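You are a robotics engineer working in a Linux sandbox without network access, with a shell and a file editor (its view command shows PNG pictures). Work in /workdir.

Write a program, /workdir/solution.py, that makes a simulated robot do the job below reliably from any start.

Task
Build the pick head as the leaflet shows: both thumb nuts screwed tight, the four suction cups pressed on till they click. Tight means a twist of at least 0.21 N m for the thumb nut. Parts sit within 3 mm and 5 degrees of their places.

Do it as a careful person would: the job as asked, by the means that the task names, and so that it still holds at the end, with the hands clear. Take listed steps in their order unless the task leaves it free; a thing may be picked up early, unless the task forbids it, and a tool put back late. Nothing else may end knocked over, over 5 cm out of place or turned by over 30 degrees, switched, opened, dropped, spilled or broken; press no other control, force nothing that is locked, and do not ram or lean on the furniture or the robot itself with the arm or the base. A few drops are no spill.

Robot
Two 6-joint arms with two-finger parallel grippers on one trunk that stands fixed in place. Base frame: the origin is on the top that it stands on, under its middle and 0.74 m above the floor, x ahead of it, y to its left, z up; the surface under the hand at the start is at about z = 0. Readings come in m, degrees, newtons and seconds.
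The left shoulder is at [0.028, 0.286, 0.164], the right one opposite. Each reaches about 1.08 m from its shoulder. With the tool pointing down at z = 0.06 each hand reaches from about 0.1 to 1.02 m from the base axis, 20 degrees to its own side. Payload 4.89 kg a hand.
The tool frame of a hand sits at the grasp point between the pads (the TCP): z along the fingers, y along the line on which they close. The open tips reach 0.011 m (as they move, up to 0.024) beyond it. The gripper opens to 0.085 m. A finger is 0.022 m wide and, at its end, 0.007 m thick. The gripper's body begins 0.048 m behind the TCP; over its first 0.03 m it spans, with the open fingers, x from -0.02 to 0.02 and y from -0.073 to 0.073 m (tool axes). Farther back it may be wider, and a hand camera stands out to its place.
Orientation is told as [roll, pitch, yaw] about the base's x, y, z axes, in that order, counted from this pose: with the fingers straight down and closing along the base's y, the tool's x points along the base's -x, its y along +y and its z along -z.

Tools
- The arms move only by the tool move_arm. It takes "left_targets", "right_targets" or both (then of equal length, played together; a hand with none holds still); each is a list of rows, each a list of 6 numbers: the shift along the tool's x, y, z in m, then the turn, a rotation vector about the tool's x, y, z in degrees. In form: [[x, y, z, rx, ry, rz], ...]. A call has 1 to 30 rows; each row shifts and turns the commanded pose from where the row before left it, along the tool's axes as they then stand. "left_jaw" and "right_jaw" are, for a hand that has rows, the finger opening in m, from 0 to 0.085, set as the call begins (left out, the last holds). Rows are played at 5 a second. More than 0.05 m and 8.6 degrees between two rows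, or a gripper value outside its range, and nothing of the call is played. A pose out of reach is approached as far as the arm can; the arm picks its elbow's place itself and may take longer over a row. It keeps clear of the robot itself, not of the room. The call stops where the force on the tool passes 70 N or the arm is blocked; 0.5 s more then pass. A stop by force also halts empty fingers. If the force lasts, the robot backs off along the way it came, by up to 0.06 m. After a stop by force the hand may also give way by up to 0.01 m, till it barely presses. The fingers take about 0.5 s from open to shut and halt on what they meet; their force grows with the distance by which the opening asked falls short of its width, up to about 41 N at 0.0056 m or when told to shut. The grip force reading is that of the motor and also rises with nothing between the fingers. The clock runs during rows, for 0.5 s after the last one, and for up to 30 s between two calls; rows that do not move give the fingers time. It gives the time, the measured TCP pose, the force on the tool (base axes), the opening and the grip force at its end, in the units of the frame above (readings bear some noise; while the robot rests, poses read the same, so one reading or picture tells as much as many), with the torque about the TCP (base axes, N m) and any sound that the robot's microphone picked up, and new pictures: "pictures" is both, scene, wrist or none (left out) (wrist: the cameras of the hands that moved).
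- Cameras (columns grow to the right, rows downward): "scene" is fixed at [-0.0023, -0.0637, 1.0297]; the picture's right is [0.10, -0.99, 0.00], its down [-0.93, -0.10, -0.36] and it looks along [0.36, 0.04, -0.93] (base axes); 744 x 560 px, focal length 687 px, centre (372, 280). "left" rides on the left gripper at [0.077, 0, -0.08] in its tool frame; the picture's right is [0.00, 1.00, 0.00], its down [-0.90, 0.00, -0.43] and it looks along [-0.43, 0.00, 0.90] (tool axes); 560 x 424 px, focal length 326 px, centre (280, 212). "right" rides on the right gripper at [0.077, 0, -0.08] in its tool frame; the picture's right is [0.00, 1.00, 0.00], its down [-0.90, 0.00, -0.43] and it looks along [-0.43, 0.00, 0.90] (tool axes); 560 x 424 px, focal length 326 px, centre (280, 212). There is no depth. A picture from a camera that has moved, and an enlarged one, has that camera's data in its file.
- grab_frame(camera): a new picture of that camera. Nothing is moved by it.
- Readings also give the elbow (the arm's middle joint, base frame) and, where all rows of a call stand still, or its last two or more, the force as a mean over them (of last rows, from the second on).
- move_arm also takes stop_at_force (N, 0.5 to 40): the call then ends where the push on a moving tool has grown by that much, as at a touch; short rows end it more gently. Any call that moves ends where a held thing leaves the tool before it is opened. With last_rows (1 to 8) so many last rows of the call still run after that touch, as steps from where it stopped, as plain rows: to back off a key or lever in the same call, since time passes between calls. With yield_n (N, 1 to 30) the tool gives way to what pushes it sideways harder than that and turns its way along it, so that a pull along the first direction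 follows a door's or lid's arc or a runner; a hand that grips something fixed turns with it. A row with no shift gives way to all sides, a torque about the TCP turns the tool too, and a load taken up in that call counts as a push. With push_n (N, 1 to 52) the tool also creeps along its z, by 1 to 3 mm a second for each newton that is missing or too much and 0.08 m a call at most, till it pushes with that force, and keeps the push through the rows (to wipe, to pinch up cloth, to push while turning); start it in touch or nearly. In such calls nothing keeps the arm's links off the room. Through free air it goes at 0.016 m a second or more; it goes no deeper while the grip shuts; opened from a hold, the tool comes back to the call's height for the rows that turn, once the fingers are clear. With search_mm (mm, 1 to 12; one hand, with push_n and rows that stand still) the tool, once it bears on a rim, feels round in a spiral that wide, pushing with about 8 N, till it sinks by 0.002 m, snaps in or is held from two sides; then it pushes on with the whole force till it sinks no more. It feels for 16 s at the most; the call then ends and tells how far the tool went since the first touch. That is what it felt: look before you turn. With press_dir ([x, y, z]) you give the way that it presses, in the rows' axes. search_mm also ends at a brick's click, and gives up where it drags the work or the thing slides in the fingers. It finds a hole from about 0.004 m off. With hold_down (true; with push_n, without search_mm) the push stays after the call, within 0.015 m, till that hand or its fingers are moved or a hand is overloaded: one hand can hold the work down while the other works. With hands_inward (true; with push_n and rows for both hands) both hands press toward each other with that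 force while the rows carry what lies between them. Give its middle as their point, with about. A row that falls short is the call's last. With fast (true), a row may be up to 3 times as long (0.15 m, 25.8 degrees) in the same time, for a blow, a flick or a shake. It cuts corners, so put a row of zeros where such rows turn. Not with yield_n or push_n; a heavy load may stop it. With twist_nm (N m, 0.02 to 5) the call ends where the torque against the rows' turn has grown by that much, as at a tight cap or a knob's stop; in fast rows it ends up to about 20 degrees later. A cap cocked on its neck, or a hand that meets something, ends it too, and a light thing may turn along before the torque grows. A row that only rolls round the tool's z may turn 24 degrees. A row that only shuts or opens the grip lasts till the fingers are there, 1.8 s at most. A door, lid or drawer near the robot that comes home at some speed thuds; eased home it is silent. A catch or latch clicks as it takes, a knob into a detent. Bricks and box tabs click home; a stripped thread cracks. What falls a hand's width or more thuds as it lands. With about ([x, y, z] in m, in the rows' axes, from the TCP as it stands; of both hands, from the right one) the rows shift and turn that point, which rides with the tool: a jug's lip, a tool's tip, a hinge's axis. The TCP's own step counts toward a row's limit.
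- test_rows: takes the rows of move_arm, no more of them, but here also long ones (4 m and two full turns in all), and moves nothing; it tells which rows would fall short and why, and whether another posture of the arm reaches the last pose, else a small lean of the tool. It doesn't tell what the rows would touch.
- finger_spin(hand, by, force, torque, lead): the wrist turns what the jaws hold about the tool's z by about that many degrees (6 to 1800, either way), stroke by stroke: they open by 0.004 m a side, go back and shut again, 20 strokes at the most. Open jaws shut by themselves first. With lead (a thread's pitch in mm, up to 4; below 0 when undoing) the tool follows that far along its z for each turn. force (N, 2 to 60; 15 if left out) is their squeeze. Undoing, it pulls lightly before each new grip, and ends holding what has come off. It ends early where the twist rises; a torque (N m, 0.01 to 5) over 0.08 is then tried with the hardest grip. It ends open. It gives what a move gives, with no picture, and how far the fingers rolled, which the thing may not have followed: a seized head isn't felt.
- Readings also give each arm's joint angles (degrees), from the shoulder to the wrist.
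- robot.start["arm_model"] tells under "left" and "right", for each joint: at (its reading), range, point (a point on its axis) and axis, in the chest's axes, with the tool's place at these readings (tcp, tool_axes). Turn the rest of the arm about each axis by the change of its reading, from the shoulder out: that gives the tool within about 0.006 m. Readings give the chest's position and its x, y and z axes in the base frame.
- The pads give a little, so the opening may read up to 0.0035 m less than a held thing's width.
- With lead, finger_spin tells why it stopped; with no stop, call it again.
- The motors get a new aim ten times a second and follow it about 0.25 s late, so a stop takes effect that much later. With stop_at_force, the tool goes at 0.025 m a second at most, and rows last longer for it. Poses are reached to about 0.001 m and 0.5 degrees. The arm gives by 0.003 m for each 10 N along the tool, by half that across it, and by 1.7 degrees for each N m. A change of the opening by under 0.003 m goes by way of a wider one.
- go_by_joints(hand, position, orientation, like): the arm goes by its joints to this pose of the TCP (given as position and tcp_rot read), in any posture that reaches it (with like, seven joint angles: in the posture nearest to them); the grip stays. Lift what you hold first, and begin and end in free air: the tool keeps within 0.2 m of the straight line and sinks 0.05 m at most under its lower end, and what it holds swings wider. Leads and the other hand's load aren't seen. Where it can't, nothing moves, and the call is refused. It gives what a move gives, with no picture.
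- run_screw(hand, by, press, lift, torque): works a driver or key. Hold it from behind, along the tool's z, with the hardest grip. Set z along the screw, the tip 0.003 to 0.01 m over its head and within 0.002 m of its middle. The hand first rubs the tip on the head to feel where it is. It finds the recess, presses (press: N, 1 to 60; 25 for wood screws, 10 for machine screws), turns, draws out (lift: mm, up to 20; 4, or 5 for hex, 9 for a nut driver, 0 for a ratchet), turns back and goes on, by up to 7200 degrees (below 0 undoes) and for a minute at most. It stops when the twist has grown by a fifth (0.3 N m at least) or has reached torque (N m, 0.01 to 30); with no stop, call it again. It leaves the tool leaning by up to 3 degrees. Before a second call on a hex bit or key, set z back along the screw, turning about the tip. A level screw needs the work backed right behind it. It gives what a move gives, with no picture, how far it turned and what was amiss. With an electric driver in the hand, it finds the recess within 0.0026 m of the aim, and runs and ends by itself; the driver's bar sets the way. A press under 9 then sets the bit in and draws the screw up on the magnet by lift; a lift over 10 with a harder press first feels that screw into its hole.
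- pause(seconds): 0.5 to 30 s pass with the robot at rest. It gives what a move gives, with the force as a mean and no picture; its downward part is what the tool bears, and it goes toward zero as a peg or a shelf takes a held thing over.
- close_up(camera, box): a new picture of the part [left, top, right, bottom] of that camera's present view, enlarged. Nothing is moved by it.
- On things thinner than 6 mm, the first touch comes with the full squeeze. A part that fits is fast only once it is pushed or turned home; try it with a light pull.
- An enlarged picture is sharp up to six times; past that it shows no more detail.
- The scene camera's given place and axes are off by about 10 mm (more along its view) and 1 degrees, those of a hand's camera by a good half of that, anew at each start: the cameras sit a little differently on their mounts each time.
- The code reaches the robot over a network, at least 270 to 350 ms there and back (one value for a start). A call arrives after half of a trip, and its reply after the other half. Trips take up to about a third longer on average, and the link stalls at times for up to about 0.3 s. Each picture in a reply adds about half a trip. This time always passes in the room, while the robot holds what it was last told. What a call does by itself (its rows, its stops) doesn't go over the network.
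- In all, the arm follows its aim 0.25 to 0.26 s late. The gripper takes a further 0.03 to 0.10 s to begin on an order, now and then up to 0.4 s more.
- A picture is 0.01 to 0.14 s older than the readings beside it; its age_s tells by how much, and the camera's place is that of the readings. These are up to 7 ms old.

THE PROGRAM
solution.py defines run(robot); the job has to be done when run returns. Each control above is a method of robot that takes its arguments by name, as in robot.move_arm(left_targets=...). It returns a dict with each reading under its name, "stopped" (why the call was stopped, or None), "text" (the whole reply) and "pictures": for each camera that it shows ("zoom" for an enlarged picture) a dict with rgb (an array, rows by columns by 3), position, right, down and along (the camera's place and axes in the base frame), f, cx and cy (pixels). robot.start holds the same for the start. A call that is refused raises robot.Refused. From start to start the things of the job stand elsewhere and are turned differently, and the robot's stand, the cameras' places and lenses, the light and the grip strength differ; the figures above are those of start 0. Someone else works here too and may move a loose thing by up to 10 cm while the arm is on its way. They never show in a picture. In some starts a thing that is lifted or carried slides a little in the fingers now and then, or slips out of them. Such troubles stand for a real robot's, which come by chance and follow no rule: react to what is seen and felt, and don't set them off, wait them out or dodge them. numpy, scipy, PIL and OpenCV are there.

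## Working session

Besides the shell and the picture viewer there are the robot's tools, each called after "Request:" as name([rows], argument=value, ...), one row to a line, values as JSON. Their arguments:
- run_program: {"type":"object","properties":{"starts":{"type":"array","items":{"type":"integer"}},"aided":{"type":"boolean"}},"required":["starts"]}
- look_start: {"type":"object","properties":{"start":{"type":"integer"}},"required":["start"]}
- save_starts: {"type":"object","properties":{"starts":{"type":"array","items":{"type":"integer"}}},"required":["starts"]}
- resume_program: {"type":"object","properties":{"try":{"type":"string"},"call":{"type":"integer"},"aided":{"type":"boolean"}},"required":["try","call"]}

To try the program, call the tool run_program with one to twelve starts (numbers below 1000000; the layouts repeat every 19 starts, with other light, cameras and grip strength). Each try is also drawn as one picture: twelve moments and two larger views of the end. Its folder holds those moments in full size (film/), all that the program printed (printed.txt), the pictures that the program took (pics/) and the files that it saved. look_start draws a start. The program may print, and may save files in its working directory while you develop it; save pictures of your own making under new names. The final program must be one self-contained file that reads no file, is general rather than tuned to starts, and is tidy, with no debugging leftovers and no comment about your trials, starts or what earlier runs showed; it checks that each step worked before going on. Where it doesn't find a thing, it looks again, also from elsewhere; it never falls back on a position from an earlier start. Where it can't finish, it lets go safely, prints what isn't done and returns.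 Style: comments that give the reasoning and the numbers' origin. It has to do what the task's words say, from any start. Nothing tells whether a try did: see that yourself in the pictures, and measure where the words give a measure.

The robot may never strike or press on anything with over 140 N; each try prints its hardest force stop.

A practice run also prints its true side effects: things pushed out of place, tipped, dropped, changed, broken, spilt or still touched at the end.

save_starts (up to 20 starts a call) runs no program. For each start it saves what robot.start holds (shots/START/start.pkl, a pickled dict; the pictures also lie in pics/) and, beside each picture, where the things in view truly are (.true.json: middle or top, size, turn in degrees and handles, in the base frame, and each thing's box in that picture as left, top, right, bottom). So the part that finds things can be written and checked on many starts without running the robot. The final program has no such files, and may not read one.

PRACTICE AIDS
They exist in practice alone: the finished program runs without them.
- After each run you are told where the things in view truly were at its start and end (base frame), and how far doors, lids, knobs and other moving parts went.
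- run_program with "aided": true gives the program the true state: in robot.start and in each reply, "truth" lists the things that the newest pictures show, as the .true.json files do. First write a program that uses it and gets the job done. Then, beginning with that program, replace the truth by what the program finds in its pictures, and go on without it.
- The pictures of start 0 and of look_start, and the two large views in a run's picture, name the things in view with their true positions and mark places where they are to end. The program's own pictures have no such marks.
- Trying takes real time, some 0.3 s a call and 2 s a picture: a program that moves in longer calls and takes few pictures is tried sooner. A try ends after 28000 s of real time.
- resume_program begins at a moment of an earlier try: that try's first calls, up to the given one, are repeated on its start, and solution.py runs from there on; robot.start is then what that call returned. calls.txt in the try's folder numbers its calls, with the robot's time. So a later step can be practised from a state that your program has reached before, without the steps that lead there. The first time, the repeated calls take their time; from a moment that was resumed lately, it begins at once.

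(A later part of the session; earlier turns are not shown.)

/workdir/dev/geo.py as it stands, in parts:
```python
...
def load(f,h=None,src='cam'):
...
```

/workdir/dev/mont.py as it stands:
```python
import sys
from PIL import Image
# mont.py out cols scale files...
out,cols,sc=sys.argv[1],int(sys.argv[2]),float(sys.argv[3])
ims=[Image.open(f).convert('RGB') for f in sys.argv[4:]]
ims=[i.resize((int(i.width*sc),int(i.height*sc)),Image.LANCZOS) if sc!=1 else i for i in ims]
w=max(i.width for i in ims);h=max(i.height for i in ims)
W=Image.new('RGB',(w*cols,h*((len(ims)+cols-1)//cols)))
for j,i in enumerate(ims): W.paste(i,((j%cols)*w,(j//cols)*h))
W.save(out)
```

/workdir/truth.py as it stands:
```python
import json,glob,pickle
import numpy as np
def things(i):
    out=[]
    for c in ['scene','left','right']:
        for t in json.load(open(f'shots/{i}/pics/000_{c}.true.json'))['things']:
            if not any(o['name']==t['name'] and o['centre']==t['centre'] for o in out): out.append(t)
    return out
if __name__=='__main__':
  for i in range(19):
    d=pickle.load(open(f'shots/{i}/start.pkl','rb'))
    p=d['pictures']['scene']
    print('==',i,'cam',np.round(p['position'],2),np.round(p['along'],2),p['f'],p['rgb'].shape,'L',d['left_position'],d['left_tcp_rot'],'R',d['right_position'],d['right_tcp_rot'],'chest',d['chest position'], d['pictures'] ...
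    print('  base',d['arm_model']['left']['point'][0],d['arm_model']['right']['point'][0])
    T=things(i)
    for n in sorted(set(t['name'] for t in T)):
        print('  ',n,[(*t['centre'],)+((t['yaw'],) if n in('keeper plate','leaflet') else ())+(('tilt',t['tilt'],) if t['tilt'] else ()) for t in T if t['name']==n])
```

```bash
cd /workdir && OMP_NUM_THREADS=1 python3 truth.py | cut -c1-260 | head -120; cat shots/0/pics/000_scene.true.json | head -c 1500; ls runs/*
```

```text
== 0 cam [-0.   -0.06  1.03] [ 0.36  0.04 -0.93] 687.0 (560, 744, 3) L [0.5344, 0.171, 0.3476] [0.0, 0.0, 0.0] R [0.4954, -0.2634, 0.3045] [0.0, 0.0, 0.0] chest [0.0001, 0.0002, 0.1638] 326.5 326.5
  base [0.06, 0.42, 0.0] [0.06, -0.42, 0.0]
   guide bush [(0.195, 0.002, 0.014), (0.178, 0.147, 0.014), (0.303, 0.293, 0.014), (0.45, 0.153, 0.014)]
   keeper plate [(0.409, -0.023, 0.018, -81.0)]
   leaflet [(0.616, -0.109, 0.133, -94.0)]
   nozzle stem [(0.228, 0.29, 0.029), (0.5, 0.159, 0.029), (0.114, 0.036, 0.029), (0.395, 0.142, 0.029)]
   suction cup [(0.425, -0.208, 0.009), (0.417, -0.247, 0.009), (0.35, -0.049, 0.009), (0.377, -0.175, 0.009)]
   thumb nut [(0.201, -0.318, 0.007), (0.425, -0.375, 0.007)]
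== 1 cam [0.02 0.01 1.1 ] [ 0.31  0.09 -0.95] 636.7 (560, 744, 3) L [0.5421, 0.5195, 0.2739] [0.0, 0.0, 0.0] R [0.5567, -0.0676, 0.3087] [0.1, 0.0, 0.0] chest [0.0003, -0.0001, 0.164] 326.5 326.5
  base [0.06, 0.42, 0.0] [0.06, -0.42, 0.0]
   guide bush [(0.444, 0.158, 0.014), (0.194, 0.041, 0.014), (0.432, 0.247, 0.014), (0.415, 0.344, 0.014)]
   keeper plate [(0.426, -0.023, 0.018, -86.0)]
   leaflet [(0.583, 0.045, 0.133, -92.0)]
   nozzle stem [(0.153, 0.097, 0.029), (0.206, 0.167, 0.029), (0.373, 0.113, 0.029)]
   red plug-in card [(0.39, 0.478, 0.028, 'tilt', 2)]
   suction cup [(0.357, 0.031, 0.009), (0.483, -0.231, 0.009), (0.343, -0.149, 0.009), (0.126, -0.205, 0.019)]
   thumb nut [(0.191, -0.296, 0.017), (0.524, -0.222, 0.007)]
== 2 cam [-0.12  0.11  1.4 ] [ 0.27 -0.05 -0.96] 766.5 (560, 744, 3) L [0.6058, 0.257, 0.3364] [0.0, 0.0, 0.0] R [0.5254, -0.1968, 0.2929] [0.1, 0.0, 0.0] chest [-0.0, -0.0, 0.164] 326.5 326.5
  base [0.06, 0.42, 0.0] [0.06, -0.42, 0.0]
   guide bush [(0.379, 0.241, 0.014), (0.206, 0.204, 0.014), (0.216, 0.156, 0.014), (0.388, 0.068, 0.014)]
   keeper plate [(0.378, -0.082, 0.018, -100.0)]
   leaflet [(0.611, -0.025, 0.133, -92.0)]
   nozzle stem [(0.086, 0.051, 0.029), (0.141, 0.143, 0.029), (0.193, 0.043, 0.029), (0.452, 0.101, 0.029)]
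   suction cup [(0.464, 0.031, 0.009), (0.158, -0.172, 0.009), (0.171, -0.26, 0.009), (0.446, -0.237, 0.009)]
   thumb nut [(0.512, -0.346, 0.007), (0.137, -0.303, 0.007)]
== 3 cam [0.04 0.03 1.08] [ 0.32  0.07 -0.94] 629.5 (560, 744, 3) L [0.5855, 0.3936, 0.3307] [0.0, 0.0, 0.0] R [0.551, -0.1062, 0.2591] [0.0, 0.0, 0.0] chest [-0.0001, -0.0, 0.1641] 326.5 326.5
  base [0.06, 0.42, 0.0] [0.06, -0.42, 0.0]
   guide bush [(0.277, 0.359, 0.014), (0.213, 0.374, 0.014), (0.189, 0.061, 0.014), (0.443, -0.044, 0.014)]
   keeper plate [(0.389, 0.085, 0.018, -87.0)]
   leaflet [(0.59, 0.076, 0.133, -96.0)]
   nozzle stem [(0.407, 0.264, 0.029), (0.284, 0.155, 0.036, 'tilt', 4), (0.177, 0.109, 0.029), (0.347, -0.122, 0.029)]
   suction cup [(0.196, -0.031, 0.009), (0.124, 0.009, 0.009), (0.384, -0.061, 0.009), (0.171, -0.131, 0.009)]
   thumb nut [(0.391, -0.111, 0.007), (0.156, -0.27, 0.007)]
== 4 cam [0.   0.1  1.14] [ 0.2   0.04 -0.98] 518.8 (560, 744, 3) L [0.5009, 0.4955, 0.3491] [0.0, 0.0, 0.0] R [0.4736, 0.031, 0.2693] [0.0, 0.0, 0.1] chest [-0.0, -0.0003, 0.164] 326.5 326.5
  base [0.06, 0.42, 0.0] [0.06, -0.42, 0.0]
   guide bush [(0.148, 0.012, 0.014), (0.351, 0.247, 0.014)]
   keeper plate [(0.369, 0.042, 0.018, -79.0)]
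   leaflet [(0.554, 0.027, 0.133, -89.0)]
   nozzle stem [(0.321, 0.206, 0.029), (0.364, 0.297, 0.008, 'tilt', 98), (0.343, 0.402, 0.029), (0.139, 0.101, 0.029)]
   pick head body [(0.23, 0.005, 0.035)]
   plate rest [(0.369, 0.042, 0.007)]
   suction cup [(0.11, -0.163, 0.009), (0.145, -0.118, 0.009), (0.314, -0.108, 0.009), (0.371, -0.15, 0.009)]
   thumb nut [(0.065, -0.278, 0.007), (0.117, -0.233, 0.007)]
== 5 cam [0.05 0.32 0.8 ] [ 0.25 -0.56 -0.79] 709.7 (560, 744, 3) L [0.3883, -0.0036, 0.3516] [0.0, 0.0, 0.0] R [0.1557, -0.6696, 0.2845] [0.0, 0.0, 0.0] chest [-0.0002, -0.0, 0.164] 326.5 326.5
  base [0.06, 0.42, 0.0] [0.06, -0.42, 0.0]
   guide bush [(0.374, 0.034, 0.014), (0.419, -0.071, 0.014), (0.396, -0.135, 0.014), (0.451, -0.266, 0.014)]
   keeper plate [(0.4, -0.295, 0.018, -90.0)]
   nozzle rack [(0.295, -0.05, 0.016)]
   nozzle stem [(0.126, 0.037, 0.029), (0.396, 0.108, 0.029), (0.139, -0.132, 0.029)]
   peg board [(0.295, -0.54, 0.008)]
   suction cup [(0.358, -0.4, 0.009), (0.322, -0.438, 0.009), (0.134, -0.556, 0.009), (0.399, -0.499, 0.009)]
   thumb nut [(0.301, -0.712, 0.007), (0.449, -0.459, 0.007)]
== 6 cam [0.01 0.06 1.06] [ 0.25 -0.1  -0.96] 633.4 (560, 744, 3) L [0.55, 0.1111, 0.2627] [0.0, 0.0, 0.0] R [0.4493, -0.3359, 0.265] [0.0, 0.0, 0.0] chest [0.0, 0.0001, 0.164] 326.5 326.5
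  base [0.06, 0.42, 0.0] [0.06, -0.42, 0.0]
   guide bush [(0.314, 0.316, 0.014), (0.159, 0.122, 0.014), (0.258, 0.296, 0.014), (0.142, -0.092, 0.014)]
   keeper plate [(0.397, -0.046, 0.018, -94.0)]
   leaflet [(0.547, -0.069, 0.133, -91.0)]
   nozzle stem [(0.46, 0.222, 0.029), (0.412, 0.137, 0.029), (0.138, 0.064, 0.029), (0.237, 0.102, 0.029)]
   suction cup [(0.209, -0.418, 0.009), (0.23, -0.314, 0.019), (0.39, -0.228, 0.009), (0.257, -0.281, 0.019)]
   thumb nut [(0.414, -0.408, 0.007), (0.096, -0.24, 0.007)]
== 7 cam [0.08 0.06 1.04] [ 0.27 -0.04 -0.96] 536.0 (560, 744, 3) L [0.5138, 0.3187, 0.2821] [0.0, 0.0, 0.0] R [0.6041, -0.1756, 0.2644] [0.0, 0.0, 0.0] chest [-0.0001, -0.0001, 0.1642] 326.5 326.5
  base [0.06, 0.42, 0.0] [0.06, -0.42, 0.0]
   guide bush [(0.211, 0.261, 0.014), (0.229, 0.123, 0.014), (0.336, 0.302, 0.014), (0.354, 0.096, 0.014)]
   keeper plate [(0.433, -0.063, 0.018, -94.0)]
   leaflet [(0.609, -0.127, 0.133, -93.0)]
   nozzle stem [(0.172, 0.204, 0.029), (0.381, 0.245, 0.029), (0.453, 0.205, 0.029), (0.378, 0.35, 0.029)]
   suction cup [(0.205, -0.131, 0.009), (0.23, -0.413, 0.009), (0.325, -0.42, 0.009), (0.236, -0.314, 0.008, 'tilt', 86)]
   thumb nut [(0.391, -0.29, 0.007), (0.268, -0.366, 0.017)]
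== 8 cam [0.09 0.06 1.1 ] [ 0.27 -0.1  -0.96] 580.8 (560, 744, 3) L [0.5827, 0.1683, 0.2915] [0.0, 0.0, 0.0] R [0.6282, -0.3056, 0.2916] [0.0, 0.0, 0.0] chest [0.0001, -0.0001, 0.1641] 326.5 326.5
  base [0.06, 0.42, 0.0] [0.06, -0.42, 0.0]
   guide bush [(0.251, 0.396, 0.014), (0.177, 0.241, 0.014), (0.43, 0.233, 0.014), (0.207, -0.14, 0.014)]
   keeper plate [(0.424, -0.041, 0.018, -79.0)]
   leaflet [(0.612, 0.077, 0.133, -95.0)]
   nozzle stem [(0.438, 0.399, 0.029), (0.436, 0.291, 0.029), (0.196, 0.006, 0.029), (0.422, 0.106, 0.029)]
   suction cup [(0.175, -0.335, 0.009), (0.256, -0.164, 0.019), (0.142, -0.128, 0.009), (0.391, -0.379, 0.009)]
   thumb nut [(0.155, -0.241, 0.007), (0.449, -0.191, 0.007)]
== 9 cam [-0.03  0.13  0.93] [ 0.34 -0.32 -0.89] 562.2 (560, 744, 3) L [0.5576, -0.0611, 0.3137] [0.0, 0.0, 0.0] R [0.3093, -0.7733, 0.3053] [0.0, 0.0, 0.0] chest [-0.0001, -0.0001, 0.1641] 326.5 326.5
  base [0.06, 0.42, 0.0] [0.06, -0.42, 0.0]
   guide bush [(0.393, 0.04, 0.014), (0.356, 0.095, 0.014), (0.177, -0.295, 0.014), (0.177, -0.005, 0.014)]
   keeper plate [(0.391, -0.296, 0.018, -82.0)]
   leaflet [(0.611, -0.289, 0.133, -91.0)]
   nozzle stem [(0.443, -0.105, 0.029), (0.414, -0.03, 0.029), (0.379, -0.134, 0.029), (0.319, -0.149, 0.029)]
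   peg board [(0.295, -0.54, 0.008)]
   suction cup [(0.415, -0.547, 0.009), (0.202, -0.617, 0.009), (0.191, -0.533, 0.009), (0.443, -0.446, 0.009)]
   thumb nut [(0.466, -0.628, 0.007)]
== 10 cam [-0.11 -0.09  1.12] [ 0.45  0.14 -0.88] 670.2 (560, 744, 3) L [0.6085, 0.4438, 0.3145] [0.0, 0.0, 0.0] R [0.5512, -0.104, 0.2931] [0.1, 0.0, 0.0] chest [0.0001, -0.0, 0.1639] 326.5 326.5
  base [0.06, 0.42, 0.0] [0.06, -0.42, 0.0]
   guide bush [(0.369, 0.214, 0.014), (0.399, 0.149, 0.014), (0.219, 0.193, 0.014), (0.453, 0.242, 0.014)]
   keeper plate [(0.4, 0.005, 0.018, -90.0)]
   leaflet [(0.59, -0.059, 0.133, -96.0)]
   nozzle stem [(0.48, 0.193, 0.029), (0.142, 0.216, 0.029), (0.352, 0.121, 0.008, 'tilt', 98), (0.203, -0.015, 0.029)]
   plate rest [(0.4, 0.005, 0.007)]
   suction cup [(0.442, 0.0, 0.009), (0.351, 0.063, 0.009), (0.107, -0.14, 0.009)]
   thumb nut [(0.396, -0.178, 0.007), (0.098, -0.083, 0.007)]
== 11 cam [0.04 0.01 1.08] [ 0.21  0.02 -0.98] 533.0 (560, 744, 3) L [0.5228, 0.3277, 0.3181] [0.0, 0.0, 0.0] R [0.6039, -0.1786, 0.2976] [0.0, 0.0, 0.0] chest [-0.0, 0.0002, 0.164] 326.5 326.5
  base [0.06, 0.42, 0.0] [0.06, -0.42, 0.0]
   guide bush [(0.199, 0.294, 0.014), (0.446, 0.071, 0.014), (0.224, 0.158, 0.014), (0.236, 0.395, 0.014)]
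   keeper plate [(0.38, -0.032, 0.018, -89.0)]
   leaflet [(0.593, 0.015, 0.133, -92.0)]
   nozzle stem [(0.406, 0.151, 0.029), (0.11, 0.181, 0.029), (0.284, 0.216, 0.036), (0.393, 0.201, 0.029)]
   suction cup [(0.337, -0.337, 0.019), (0.47, -0.224, 0.009), (0.556, -0.252, 0.009), (0.192, -0.302, 0.009)]
   thumb nut [(0.153, 0.051, 0.007), (0.135, -0.084, 0.007)]
== 12 cam [0.03 0.02 1.1 ] [ 0.27 -0.03 -0.96] 595.1 (560, 744, 3) L [0.6398, 0.3112, 0.329] [0.0, 0.0, 0.0] R [0.501, -0.2524, 0.3249] [0.0, 0.0, 0.0] chest [0.0001, -0.0, 0.1641] 326.5 326.5
  base [0.06, 0.42, 0.0] [0.06, -0.42, 0.0]
   guide bush [(0.366, 0.177, 0.014), (0.372, 0.242, 0.014), (0.37, 0.289, 0.014), (0.193, -0.149, 0.014)]
   keeper plate [(0.423, 0.012, 0.018, -96.0)]
   leaflet [(0.595, -0.137, 0.133, -83.0)]
   nozzle stem [(0.514, 0.199, 0.029), (0.237, 0.332, 0.029), (0.183, -0.026, 0.029), (0.146, 0.244, 0.029)]
   suction cup [(0.356, 0.063, 0.009), (0.134, -0.024, 0.009), (0.38, -0.433, 0.009), (0.205, -0.356, 0.009)]
   thumb nut [(0.151, -0.334, 0.007), (0.435, -0.346, 0.007)]
== 13 cam [-0.12 -0.07  1.06] [ 0.47  0.11 -0.88] 716.2 (560, 744, 3) L [0.5752, 0.3751, 0.3192] [0.0, 0.0, 0.0] R [0.5592, -0.0456, 0.33] [0.0, 0.0, 0.0] chest [0.0, 0.0, 0.1639] 326.5 326.5
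  base [0.06, 0.42, 0.0] [0.06, -0.42, 0.0]
   guide bush [(0.187, 0.189, 0.014), (0.446, 0.128, 0.014), (0.17, -0.028, 0.014), (0.371, 0.325, 0.014)]
   keeper plate [(0.42, -0.018, 0.018, -89.0)]
   leaflet [(0.611, -0.072, 0.133, -88.0)]
   nozzle stem [(0.426, 0.177, 0.029), (0.483, 0.22, 0.029), (0.376, 0.186, 0.029)]
   plate rest [(0.42, -0.018, 0.007)]
   red plug-in card [(0.39, 0.478, 0.028, 'tilt', 2)]
   suction cup [(0.442, -0.179, 0.009), (0.165, 0.011, 0.009), (0.355, 0.022, 0.009), (0.163, -0.111, 0.009)]
   thumb nut [(0.171, -0.286, 0.007)]
{"time_s": 0.0, "things": [{"name": "guide bush", "centre": [0.195, 0.002, 0.014], "size": [0.022, 0.021, 0.027], "yaw": 56.0, "tilt": 0, "foot_top_z": [0.0, 0.027], "box": [323, 395, 338, 411]}, {"name": "nozzle stem", "centre": [0.228, 0.29, 0.029], "size": [0.018, 0.018, 0.058], "yaw": -147.0, "tilt": 0, "foot_top_z": [0.0, 0.059], "box": [133, 353, 149, 367]}, {"name": "guide bush", "centre": [0.178, 0.147, 0.014], "size": [0.022, 0.021, 0.027], "yaw": -33.0, "tilt": 0, "foot_top_z": [0.0, 0.027], "box": [223, 396, 239, 412]}, {"name": "nozzle stem", "centre": [0.5, 0.159, 0.029], "size": [0.018, 0.018, 0.058], "yaw": 69.0, "tilt": 0, "foot_top_z": [0.0, 0.059], "box": [252, 197, 264, 216]}, {"name": "guide bush", "centre": [0.303, 0.293, 0.014], "size": [0.022, 0.021, 0.027], "yaw": 41.0, "tilt": 0, "foot_top_z": [0.0, 0.027], "box": [144, 306, 160, 322]}, {"name": "nozzle stem", "centre": [0.114, 0.036, 0.029], "size": [0.018, 0.018, 0.058], "yaw": 57.0, "tilt": 0, "foot_top_z": [0.0, 0.059], "box": [293, 450, 306, 463]}, {"name": "guide bush", "centre": [0.45, 0.153, 0.014], "size": [0.022, 0.021, 0.027], "yaw": -39.0, "tilt": 0, "foot_top_z": [0.0, 0.027], "box": [250, 229, 264, 245]}, {"name": "nozzle stem",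 "centre": [0.395, 0.142, 0.029], "size": [0.018, 0.018, 0.058], "yaw": -65.0, "tilt": 0, "foot_top_z": [0.0, 0.059], "box": [252, 259, 264, 276]}, {"name": "keeper plate", "centre": [0.409, -0.023, 0.018], "size": [0.23, 0.03, 0.008], "yaw": -81.0, "tilt": 0, "foruns/002_start0:
body.pkl
body_zoom.png
calls.txt
film
film.png
leaf.pkl
leaf1.pkl
leaf1_zoom.png
leaf2.pkl
leaf2_zoom.png
leaf3.pkl
leaf3_zoom.png
leaf4.pkl
leaf4_zoom.png
leaf_zoom.png
pics
printed.txt
solution.py
w1.pkl
w1_right.png
w1z.pkl
w1z_zoom.png
w2.pkl
w2_left.png

runs/003_start0:
bush.pkl
bush_zoom.png
cal0.pkl
cal0_right.png
cal1.pkl
cal10.pkl
cal10_left.png
cal11.pkl
cal11_left.png
cal12.pkl
cal12_left.png
cal13.pkl
cal13_left.png
cal14.pkl
cal14_left.png
cal15.pkl
cal15_left.png
cal1_right.png
cal2.pkl
cal2_right.png
cal3.pkl
cal3_right.png
cal4.pkl
cal4_right.png
cal5.pkl
cal5_right.png
cal6.pkl
cal6_right.png
cal7.pkl
cal7_right.png
cal8.pkl
cal8_left.png
cal9.pkl
cal9_left.png
calls.txt
cup.pkl
cup_zoom.png
film
film.png
jaw0.pkl
jaw0_left.png
jaw12.pkl
jaw12_left.png
jaw20.pkl
jaw20_left.png
jaw28.pkl
jaw28_left.png
jaw40.pkl
jaw40_left.png
jaw60.pkl
jaw60_left.png
jaw85.pkl
jaw85_left.png
nut.pkl
nut_zoom.png
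pics
printed.txt
solution.py
stem.pkl
stem_zoom.png
stud.pkl
stud_zoom.png

runs/004_start0:
bush_hand.pkl
bush_hand_zoom.png
bush_low.pkl
bush_low_r.pkl
bush_low_zoom.png
bush_side.pkl
bush_side_r.pkl
bush_side_zoom.png
calls.txt
cup_hand.pkl
cup_hand_zoom.png
cup_low.pkl
cup_low_r.pkl
cup_low_zoom.png
cup_side.pkl
cup_side_r.pkl
cup_side_zoom.png
film
film.png
nut_hand.pkl
nut_hand_zoom.png
nut_low.pkl
nut_low_r.pkl
nut_low_zoom.png
nut_side.pkl
nut_side_r.pkl
nut_side_zoom.png
pics
printed.txt
s1.pkl
s1_scene.png
solution.py
stem_hand.pkl
stem_hand_zoom.png
stem_low.pkl
stem_low_r.pkl
stem_low_zoom.png
stem_side.pkl
stem_side_r.pkl
stem_side_zoom.png

runs/005_start0:
c1.pkl
c1_right.png
c2.pkl
c2_right.png
calls.txt
film
film.png
n1.pkl
n1_right.png
n2.pkl
n2_right.png
n3.pkl
n3_right.png
n4.pkl
n4_right.png
n5.pkl
n5_right.png
nut_hand.pkl
nut_hand_zoom.png
nut_low.pkl
nut_low_r.pkl
nut_low_zoom.png
nut_side.pkl
nut_side_r.pkl
nut_side_zoom.png
p1.pkl
p1_right.png
p2.pkl
p2_right.png
pics
plate.pkl
plate_right.png
printed.txt
solution.py

runs/006_start0:
calls.txt
film
film.png
g1.pkl
g1_right.png
g2.pkl
g2_right.png
g2r.pkl
n1.pkl
n1_right.png
n1b.pkl
n1b_right.png
n2.pkl
n2_right.png
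n30.pkl
n30_right.png
n31.pkl
n31_right.png
n32.pkl
n32_right.png
n33.pkl
n33_right.png
nut_hand.pkl
nut_hand_zoom.png
nut_low.pkl
nut_low_r.pkl
nut_low_zoom.png
nut_side.pkl
nut_side_r.pkl
nut_side_zoom.png
p2.pkl
p2_right.png
p2r.pkl
peg.pkl
peg_right.png
pics
pole.pkl
pole_right.png
printed.txt
rack.pkl
rack_left.png
solution.py

runs/007_start0:
calls.txt
film
film.png
pics
printed.txt
reach.pkl
solution.py

runs/007_start4:
calls.txt
film
film.png
pics
printed.txt
reach.pkl
solution.py

runs/007_start5:
calls.txt
film
film.png
pics
printed.txt
reach.pkl
solution.py
```

View /workdir/start0/pics/000_scene.png

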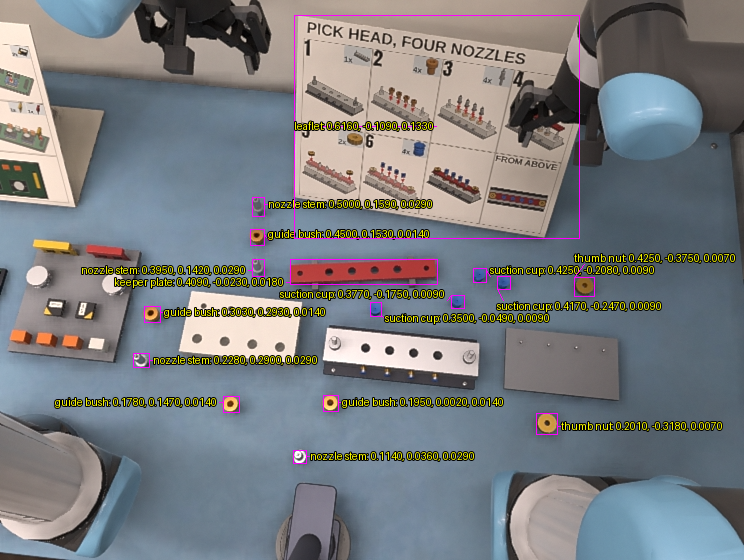

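```bash
cd /workdir && python3 dev/mont.py pics/m.png 3 1 runs/003_start0/cal0_right.png runs/003_start0/cal3_right.png runs/003_start0/cal9_left.png runs/005_start0/plate_right.png runs/006_start0/rack_left.png runs/006_start0/peg_right.png && python3 dev/mont.py pics/m2.png 4 0.6 runs/004_start0/{bush,stem,cup,nut}_hand_zoom.png runs/003_start0/{bush,stem,cup,nut}_zoom.png; cat dev/tail_reach.py; python3 -c "
import pickle
d=pickle.load(open('shots/0/start.pkl','rb'))
print(d.keys()); print(d['arm_model']['right']); print({k:(v if k!='rgb' else v.shape) for k,v in d['pictures']['left'].items()})"
```

```text
def run(robot):
    import pickle,time,re
    t00=time.time()
    L={h:Linkage(h,robot.start) for h in('left','right')}
    last=robot.start
    def pose(h): return frame(tool_axes(*last[h+'_tcp_rot']),last[h+'_position'])
    def joints(h): return np.radians(np.delete(last[h+'_joint angles'],2))
    def rows(T,poses):
        out=[]
        for P in poses:
            d=np.linalg.inv(T)@P; out.append([*map(float,d[:3,3]),*map(float,np.degrees(rotvec(d[:3,:3])))]); T=P
        return out
    def goq(h,q):
        nonlocal last
        r=rows(pose(h),L[h].forward(np.linspace(joints(h),q,31)[1:]))
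        last=robot.move_arm(**{h+'_targets':r,h+'_jaw':0.04}); print(h,np.degrees(q).round(),last[h+'_joint angles'],last['stopped'],'short' in last['text'])
    for h in L:
        print(h,difference(L[h].forward(joints(h)),pose(h)).round(4),np.degrees(L[h].inverse(pose(h))[0]).round(1))
        last=robot.move_arm(**{h+'_targets':[[0,0,-0.03,0,0,0]]*3})
    park=np.radians([0,-15,50,35,90,0])
    for h in L: goq(h,park)
    rng=np.random.default_rng(int(robot.start['left_position'][0]*1e4)); out=[]
    for h,o in(('left','right'),('right','left')):
        home=L[h].inverse(frame(FINGERS_DOWN,[0.4,-0.2*L[h].side,0.3]))[0]; goq(h,home)
        other=L[o].all_spheres(joints(o),0.04); n=0
        while n<110:
            c=[L[h].base,L[o].base,np.zeros(3)][n%3]; a=rng.uniform(-2,2); r=rng.uniform(0.06,0.3)
            tilt=rng.choice([0,0,25]); R=turn([*rng.normal(size=2),0],tilt)@tool_axes(0,0,rng.uniform(-180,180))
            T=frame(R,[c[0]+r*np.cos(a),c[1]+r*np.sin(a),rng.choice([0.03,0.05,0.1])])
            q,ok=L[h].inverse(T)
            if not ok: continue
            Q=np.linspace(joints(h),q,25)[1:]
            g1=L[h].own_gap(Q,0.04); g2=sphere_gap(L[h].all_spheres(Q,0.04),other); g=np.minimum(g1,g2)
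            if not -0.03<g[-1]<0.04 or g[:-1].min()<g[-1]: continue
            rep=robot.test_rows(**{h+'_targets':rows(pose(h),L[h].forward(Q))})
            out.append((h,n%3,q,joints(o),g1[-1],g2[-1],rep['text'])); n+=1
        goq(h,park)
    pickle.dump(out,open('reach.pkl','wb')); print('real',t00,time.time())
dict_keys(['stopped', 'text', 'time_s', 'left_position', 'left_tcp_rot', 'left_wrist_force', 'left_wrist_torque', 'left_opening', 'left_finger_force', 'left_joint angles', 'left_elbow', 'right_position', 'right_tcp_rot', 'right_wrist_force', 'right_wrist_torque', 'right_opening', 'right_finger_force', 'right_joint angles', 'right_elbow', 'chest position', 'chest axes', 'pictures', 'arm_model'])
{'at': [2.94, -6.38, 0.0, 102.22, 95.85, 90.0, 2.94], 'range': [[-170.0, 170.0], [-95.0, 112.0], [0.0, 0.0], [2.0, 164.0], [-66.0, 273.0], [-170.0, 170.0], [-175.0, 175.0]], 'point': [[0.06, -0.42, 0.0], [0.0529, -0.2822, 0.0], [0.0529, -0.2822, 0.0], [0.0125, -0.4154, 0.4224], [0.4019, -0.3954, 0.3825], [0.3954, -0.2686, 0.3825], [0.4953, -0.2634, 0.2826]], 'axis': [[0.0, 0.0, 1.0], [-0.0514, 0.9987, 0.0], [0.0, 0.0, 0.0], [-0.0514, 0.9987, 0.0], [0.0514, -0.9987, 0.0], [-0.9987, -0.0514, -0.0002], [0.0002, 0.0001, -1.0]], 'slides': [False, False, False, False, False, False, False], 'tcp': [0.4953, -0.2634, 0.1405], 'tool_axes': [[-1.0, 0.0, -0.0002], [0.0, 1.0, 0.0001], [0.0002, 0.0001, -1.0]]}
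{'position': array([0.4578, 0.1709, 0.4284]), 'right': array([-4.e-04,  1.e+00, -1.e-03]), 'down': array([9.027e-01, 8.000e-04, 4.305e-01]), 'along': array([ 4.305e-01, -7.000e-04, -9.027e-01]), 'f': 326.5, 'cx': 280.0, 'cy': 212.0, 'age_s': 0.048, 'rgb': (424, 560, 3)}
```

View /workdir/pics/m.png

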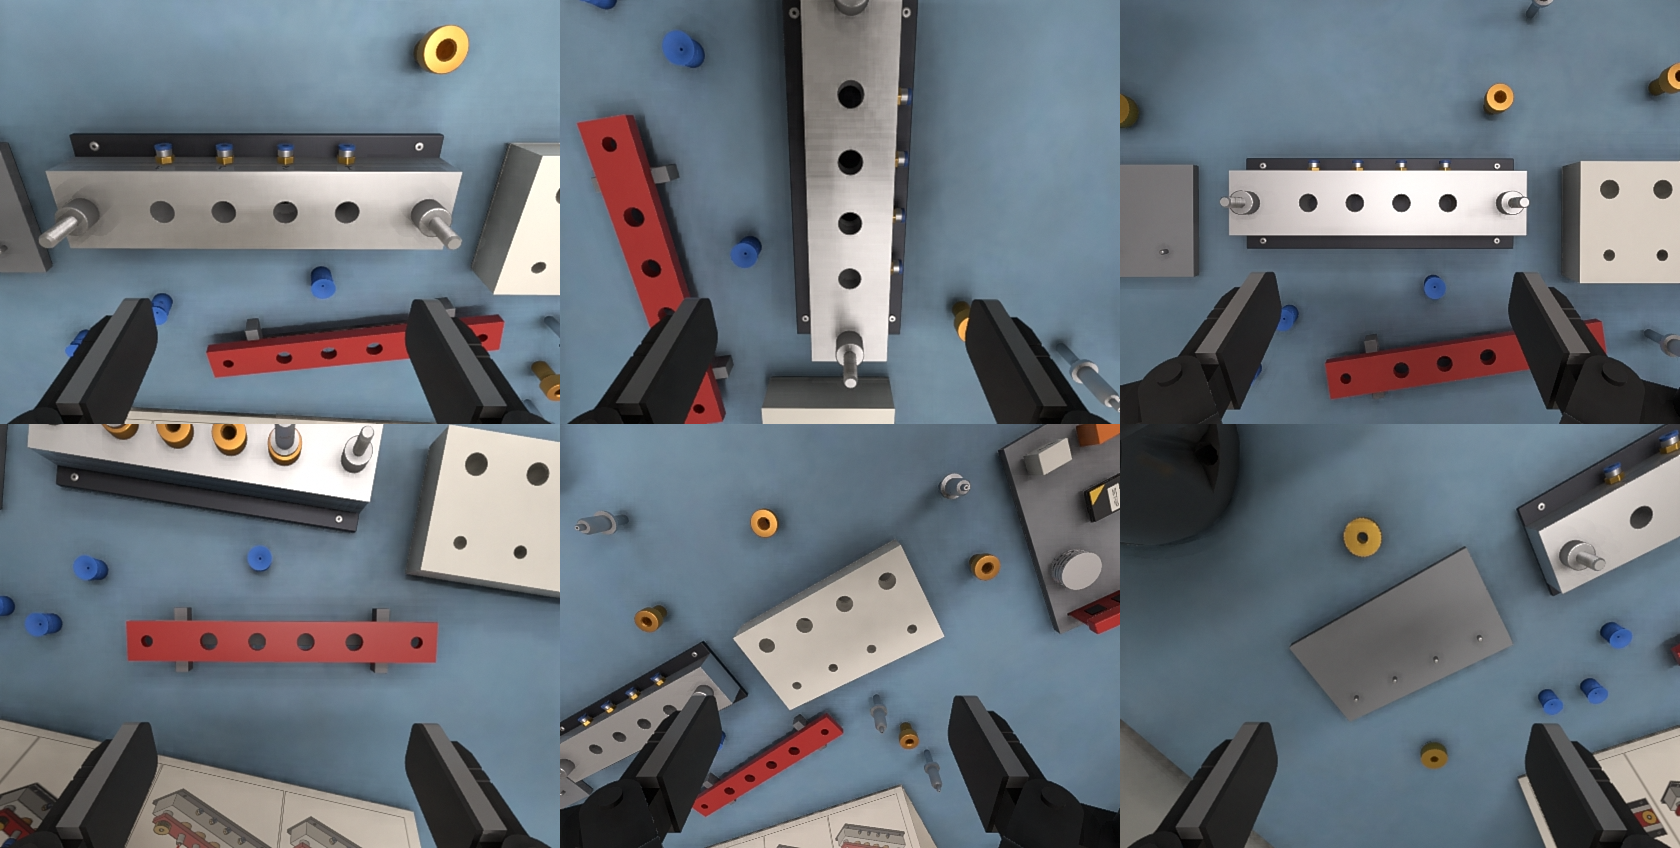

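View /workdir/pics/m2.png

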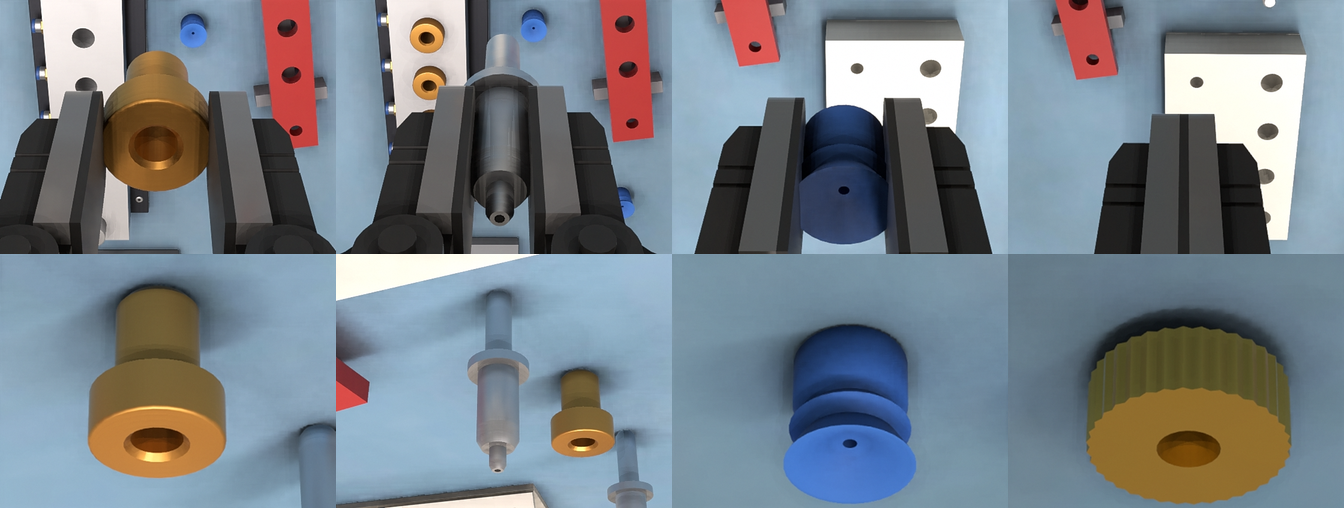

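```bash
cd /workdir && cat > solution.py <<'E'
import os,time,numpy as np
def run(robot):
    t=time.time(); c=time.process_time()
    a=np.random.rand(1000,1000)
    for i in range(300): np.hypot(a,a)
    print('cpus',os.cpu_count(),'wall',round(time.time()-t,2),'cpu',round(time.process_time()-c,2))
E
OMP_NUM_THREADS=1 python3 -c "
import solution; solution.run(None)"; rm -rf __pycache__
```

```text
cpus 2 wall 7.92 cpu 7.52
```

Request:
run_program(starts=[0,4,5,0,4,5])

```text
start 0: the program ran to its end; ended at 0 s after 0 calls; force stops 0; side effects: none; picture: runs/008_start0/film.png
truly, at the start (base frame, m): guide bush middle [0.195, 0.002, 0.014], turned 56.0 degrees; nozzle stem middle [0.228, 0.29, 0.029], turned -147.0 degrees; guide bush middle [0.178, 0.147, 0.014], turned -33.0 degrees; nozzle stem middle [0.5, 0.159, 0.029], turned 69.0 degrees; guide bush middle [0.303, 0.293, 0.014], turned 41.0 degrees; nozzle stem middle [0.114, 0.036, 0.029], turned 57.0 degrees; guide bush middle [0.45, 0.153, 0.014], turned -39.0 degrees; nozzle stem middle [0.395, 0.142, 0.029], turned -65.0 degrees; keeper plate middle [0.409, -0.023, 0.018], turned -81.0 degrees; suction cup middle [0.425, -0.208, 0.009], turned -87.0 degrees; suction cup middle [0.417, -0.247, 0.009], turned 72.0 degrees; suction cup middle [0.35, -0.049, 0.009], turned -101.0 degrees; suction cup middle [0.377, -0.175, 0.009], turned 146.0 degrees; thumb nut middle [0.201, -0.318, 0.007], turned -75.0 degrees; thumb nut middle [0.425, -0.375, 0.007], turned 33.0 degrees; leaflet middle [0.616, -0.109, 0.133], turned -94.0 degrees
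truly, at the end (base frame, m): guide bush middle [0.195, 0.002, 0.014], turned 56.0 degrees; nozzle stem middle [0.228, 0.29, 0.029], turned -147.0 degrees; guide bush middle [0.178, 0.147, 0.014], turned -33.0 degrees; nozzle stem middle [0.5, 0.159, 0.029], turned 69.0 degrees; guide bush middle [0.303, 0.293, 0.014], turned 41.0 degrees; nozzle stem middle [0.114, 0.036, 0.029], turned 57.0 degrees; guide bush middle [0.45, 0.153, 0.014], turned -39.0 degrees; nozzle stem middle [0.395, 0.142, 0.029], turned -65.0 degrees; keeper plate middle [0.409, -0.023, 0.018], turned -81.0 degrees; suction cup middle [0.425, -0.208, 0.009], turned -87.0 degrees; suction cup middle [0.417, -0.247, 0.009], turned 72.0 degrees; suction cup middle [0.35, -0.049, 0.009], turned -101.0 degrees; suction cup middle [0.377, -0.175, 0.009], turned 146.0 degrees; thumb nut middle [0.201, -0.318, 0.007], turned -75.0 degrees; thumb nut middle [0.425, -0.375, 0.007], turned 33.0 degrees; leaflet middle [0.616, -0.109, 0.133], turned -94.0 degrees
cpus 2 wall 12.05 cpu 7.65

start 4: the program ran to its end; ended at 0 s after 0 calls; force stops 0; side effects: none; picture: runs/008_start4/film.png
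truly, at the start (base frame, m): nozzle stem middle [0.321, 0.206, 0.029], turned -152.0 degrees; guide bush middle [0.148, 0.012, 0.014], turned 131.0 degrees; nozzle stem middle [0.364, 0.297, 0.008], turned 121.0 degrees; guide bush middle [0.351, 0.247, 0.014], turned 104.0 degrees; nozzle stem middle [0.343, 0.402, 0.029], turned -180.0 degrees; nozzle stem middle [0.139, 0.101, 0.029], turned -26.0 degrees; keeper plate middle [0.369, 0.042, 0.018], turned -79.0 degrees; suction cup middle [0.11, -0.163, 0.009], turned -123.0 degrees; suction cup middle [0.145, -0.118, 0.009], turned 62.0 degrees; suction cup middle [0.314, -0.108, 0.009], turned 128.0 degrees; suction cup middle [0.371, -0.15, 0.009], turned -63.0 degrees; thumb nut middle [0.065, -0.278, 0.007], turned 41.0 degrees; thumb nut middle [0.117, -0.233, 0.007], turned -95.0 degrees; leaflet middle [0.554, 0.027, 0.133], turned -89.0 degrees; plate rest middle [0.369, 0.042, 0.007], turned -79.0 degrees; pick head body middle [0.23, 0.005, 0.035], turned -90.0 degrees
truly, at the end (base frame, m): nozzle stem middle [0.321, 0.206, 0.029], turned -152.0 degrees; guide bush middle [0.148, 0.012, 0.014], turned 131.0 degrees; nozzle stem middle [0.364, 0.297, 0.008], turned 121.0 degrees; guide bush middle [0.351, 0.247, 0.014], turned 104.0 degrees; nozzle stem middle [0.343, 0.402, 0.029], turned -180.0 degrees; nozzle stem middle [0.139, 0.101, 0.029], turned -26.0 degrees; keeper plate middle [0.369, 0.042, 0.018], turned -79.0 degrees; suction cup middle [0.11, -0.163, 0.009], turned -123.0 degrees; suction cup middle [0.145, -0.118, 0.009], turned 62.0 degrees; suction cup middle [0.314, -0.108, 0.009], turned 128.0 degrees; suction cup middle [0.371, -0.15, 0.009], turned -63.0 degrees; thumb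 nut middle [0.065, -0.278, 0.007], turned 41.0 degrees; thumb nut middle [0.117, -0.233, 0.007], turned -95.0 degrees; leaflet middle [0.554, 0.027, 0.133], turned -89.0 degrees; plate rest middle [0.369, 0.042, 0.007], turned -79.0 degrees; pick head body middle [0.23, 0.005, 0.035], turned -90.0 degrees
cpus 2 wall 10.29 cpu 6.96

start 5: the program ran to its end; ended at 0 s after 0 calls; force stops 0; side effects: none; picture: runs/008_start5/film.png
truly, at the start (base frame, m): guide bush middle [0.374, 0.034, 0.014], turned 97.0 degrees; nozzle stem middle [0.126, 0.037, 0.029], turned -29.0 degrees; guide bush middle [0.419, -0.071, 0.014], turned -164.0 degrees; nozzle stem middle [0.396, 0.108, 0.029], turned 35.0 degrees; guide bush middle [0.396, -0.135, 0.014], turned 36.0 degrees; guide bush middle [0.451, -0.266, 0.014], turned -177.0 degrees; nozzle stem middle [0.139, -0.132, 0.029], turned -91.0 degrees; keeper plate middle [0.4, -0.295, 0.018], turned -90.0 degrees; suction cup middle [0.358, -0.4, 0.009], turned 167.0 degrees; suction cup middle [0.322, -0.438, 0.009], turned -127.0 degrees; suction cup middle [0.134, -0.556, 0.009], turned -34.0 degrees; suction cup middle [0.399, -0.499, 0.009], turned -164.0 degrees; thumb nut middle [0.301, -0.712, 0.007], turned 146.0 degrees; thumb nut middle [0.449, -0.459, 0.007], turned -69.0 degrees; peg board middle [0.295, -0.54, 0.008], turned -90.0 degrees; nozzle rack middle [0.295, -0.05, 0.016], turned -90.0 degrees
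truly, at the end (base frame, m): guide bush middle [0.374, 0.034, 0.014], turned 97.0 degrees; nozzle stem middle [0.126, 0.037, 0.029], turned -29.0 degrees; guide bush middle [0.419, -0.071, 0.014], turned -164.0 degrees; nozzle stem middle [0.396, 0.108, 0.029], turned 35.0 degrees; guide bush middle [0.396, -0.135, 0.014], turned 36.0 degrees; guide bush middle [0.451, -0.266, 0.014], turned -177.0 degrees; nozzle stem middle [0.139, -0.132, 0.029], turned -91.0 degrees; keeper plate middle [0.4, -0.295, 0.018], turned -90.0 degrees; suction cup middle [0.358, -0.4, 0.009], turned 167.0 degrees; suction cup middle [0.322, -0.438, 0.009], turned -127.0 degrees; suction cup middle [0.134, -0.556, 0.009], turned -34.0 degrees; suction cup middle [0.399, -0.499, 0.009], turned -164.0 degrees; thumb nut middle [0.301, -0.712, 0.007], turned 146.0 degrees; thumb nut middle [0.449, -0.459, 0.007], turned -69.0 degrees; peg board middle [0.295, -0.54, 0.008], turned -90.0 degrees; nozzle rack middle [0.295, -0.05, 0.016], turned -90.0 degrees
cpus 2 wall 10.89 cpu 7.57
```

```bash
cd /workdir && cat > dev/t6.py <<'E'
import numpy as np,cv2,pickle
from PIL import Image
for i in range(19):
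    d=pickle.load(open(f'shots/{i}/start.pkl','rb')); o=[]
    for h in('left','right'):
        a=np.log(cv2.GaussianBlur(d['pictures'][h]['rgb'].astype(np.float32),(0,0),1)+4)
        u=a[...,2]-a[...,0]; v=2*a[...,1]-a[...,0]-a[...,2]; m=(u>0.2)&(u<0.8)&(a[...,1]>4)
        o+=[np.percentile(u[m],[3,50,97]).round(2),np.percentile(v[m],[3,50,97]).round(2),np.exp(np.percentile(a[...,1][m],[3,50,97])).round()]
    print(i,*o)
ims=[]
for f in['runs/006_start0/rack_left.png','runs/006_start0/peg_right.png','runs/003_start0/cal9_left.png']:
    r=np.array(Image.open(f).convert('RGB')); a=np.log(cv2.GaussianBlur(r.astype(np.float32),(0,0),0.8)+4)
    u=a[...,2]-a[...,0]; v=2*a[...,1]-a[...,0]-a[...,2]
    ims.append(np.vstack([cv2.applyColorMap(np.clip((u+0.1)*255/0.9,0,255).astype(np.uint8),cv2.COLORMAP_TURBO),cv2.applyColorMap(np.clip((v+0.1)*255/0.4,0,255).astype(np.uint8),cv2.COLORMAP_TURBO)]))
cv2.imwrite('pics/m.png',np.hstack(ims))
E
OMP_NUM_THREADS=1 python3 dev/t6.py
```

```text
0 [0.25 0.29 0.32] [0.02 0.05 0.08] [ 82. 128. 145.] [0.26 0.29 0.32] [0.03 0.07 0.1 ] [ 69. 100. 128.]
1 [0.29 0.43 0.46] [0.03 0.07 0.1 ] [ 84. 135. 150.] [0.38 0.47 0.51] [-0.01  0.05  0.07] [ 75. 119. 157.]
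2 [0.23 0.58 0.61] [0.02 0.1  0.14] [ 64. 122. 144.] [0.4  0.45 0.48] [0.05 0.08 0.11] [ 80. 118. 146.]
3 [0.34 0.47 0.5 ] [-0.02  0.01  0.04] [ 70. 122. 142.] [0.43 0.47 0.51] [0.01 0.05 0.08] [ 71.  98. 128.]
4 [0.29 0.34 0.38] [0.03 0.06 0.08] [ 77. 127. 146.] [0.29 0.34 0.37] [0.04 0.09 0.12] [100. 143. 165.]
5 [0.33 0.4  0.43] [0.01 0.05 0.08] [ 77. 112. 134.] [0.41 0.47 0.52] [0.06 0.1  0.14] [ 75. 116. 133.]
6 [0.34 0.41 0.44] [-0.03  0.03  0.05] [ 89. 124. 140.] [0.35 0.41 0.44] [0.01 0.04 0.07] [ 85. 119. 151.]
7 [0.23 0.27 0.3 ] [0.06 0.09 0.11] [ 81. 122. 139.] [0.35 0.42 0.46] [0.06 0.1  0.13] [ 82. 103. 114.]
8 [0.34 0.37 0.4 ] [0.05 0.09 0.11] [105. 143. 155.] [0.32 0.36 0.39] [0.06 0.09 0.12] [ 81. 149. 177.]
9 [0.34 0.38 0.41] [-0.    0.03  0.05] [ 80. 124. 134.] [0.37 0.44 0.47] [0.02 0.05 0.08] [ 73. 111. 126.]
10 [0.22 0.56 0.6 ] [-0.03  0.04  0.29] [ 61. 106. 125.] [0.21 0.54 0.59] [-0.04  0.04  0.07] [ 78. 120. 152.]
11 [0.36 0.41 0.44] [0.05 0.08 0.1 ] [ 72. 116. 133.] [0.32 0.36 0.39] [0.01 0.04 0.07] [ 63.  90. 106.]
12 [0.4  0.45 0.48] [0.03 0.05 0.08] [ 72. 133. 150.] [0.37 0.42 0.45] [0.02 0.06 0.09] [ 75. 103. 134.]
13 [0.34 0.39 0.42] [0.08 0.11 0.13] [ 75. 131. 147.] [0.29 0.37 0.4 ] [0.07 0.12 0.15] [ 86. 113. 129.]
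14 [0.25 0.56 0.59] [-0.02  0.05  0.08] [ 64. 105. 133.] [0.41 0.49 0.51] [-0.03  0.01  0.04] [ 65.  96. 126.]
15 [0.33 0.36 0.39] [0.02 0.05 0.07] [ 71. 121. 134.] [0.41 0.45 0.48] [0.03 0.06 0.09] [ 65.  91. 113.]
16 [0.25 0.5  0.54] [-0.06 -0.01  0.43] [ 60. 103. 123.] [0.39 0.46 0.49] [-0.06 -0.02  0.01] [ 72. 100. 109.]
17 [0.27 0.44 0.47] [0.04 0.07 0.11] [ 68. 115. 133.] [0.34 0.4  0.43] [0.01 0.06 0.09] [ 82. 112. 134.]
18 [0.34 0.39 0.41] [-0.02  0.02  0.04] [ 71.  92. 107.] [0.33 0.4  0.43] [0.01 0.05 0.08] [ 83. 115. 145.]
```

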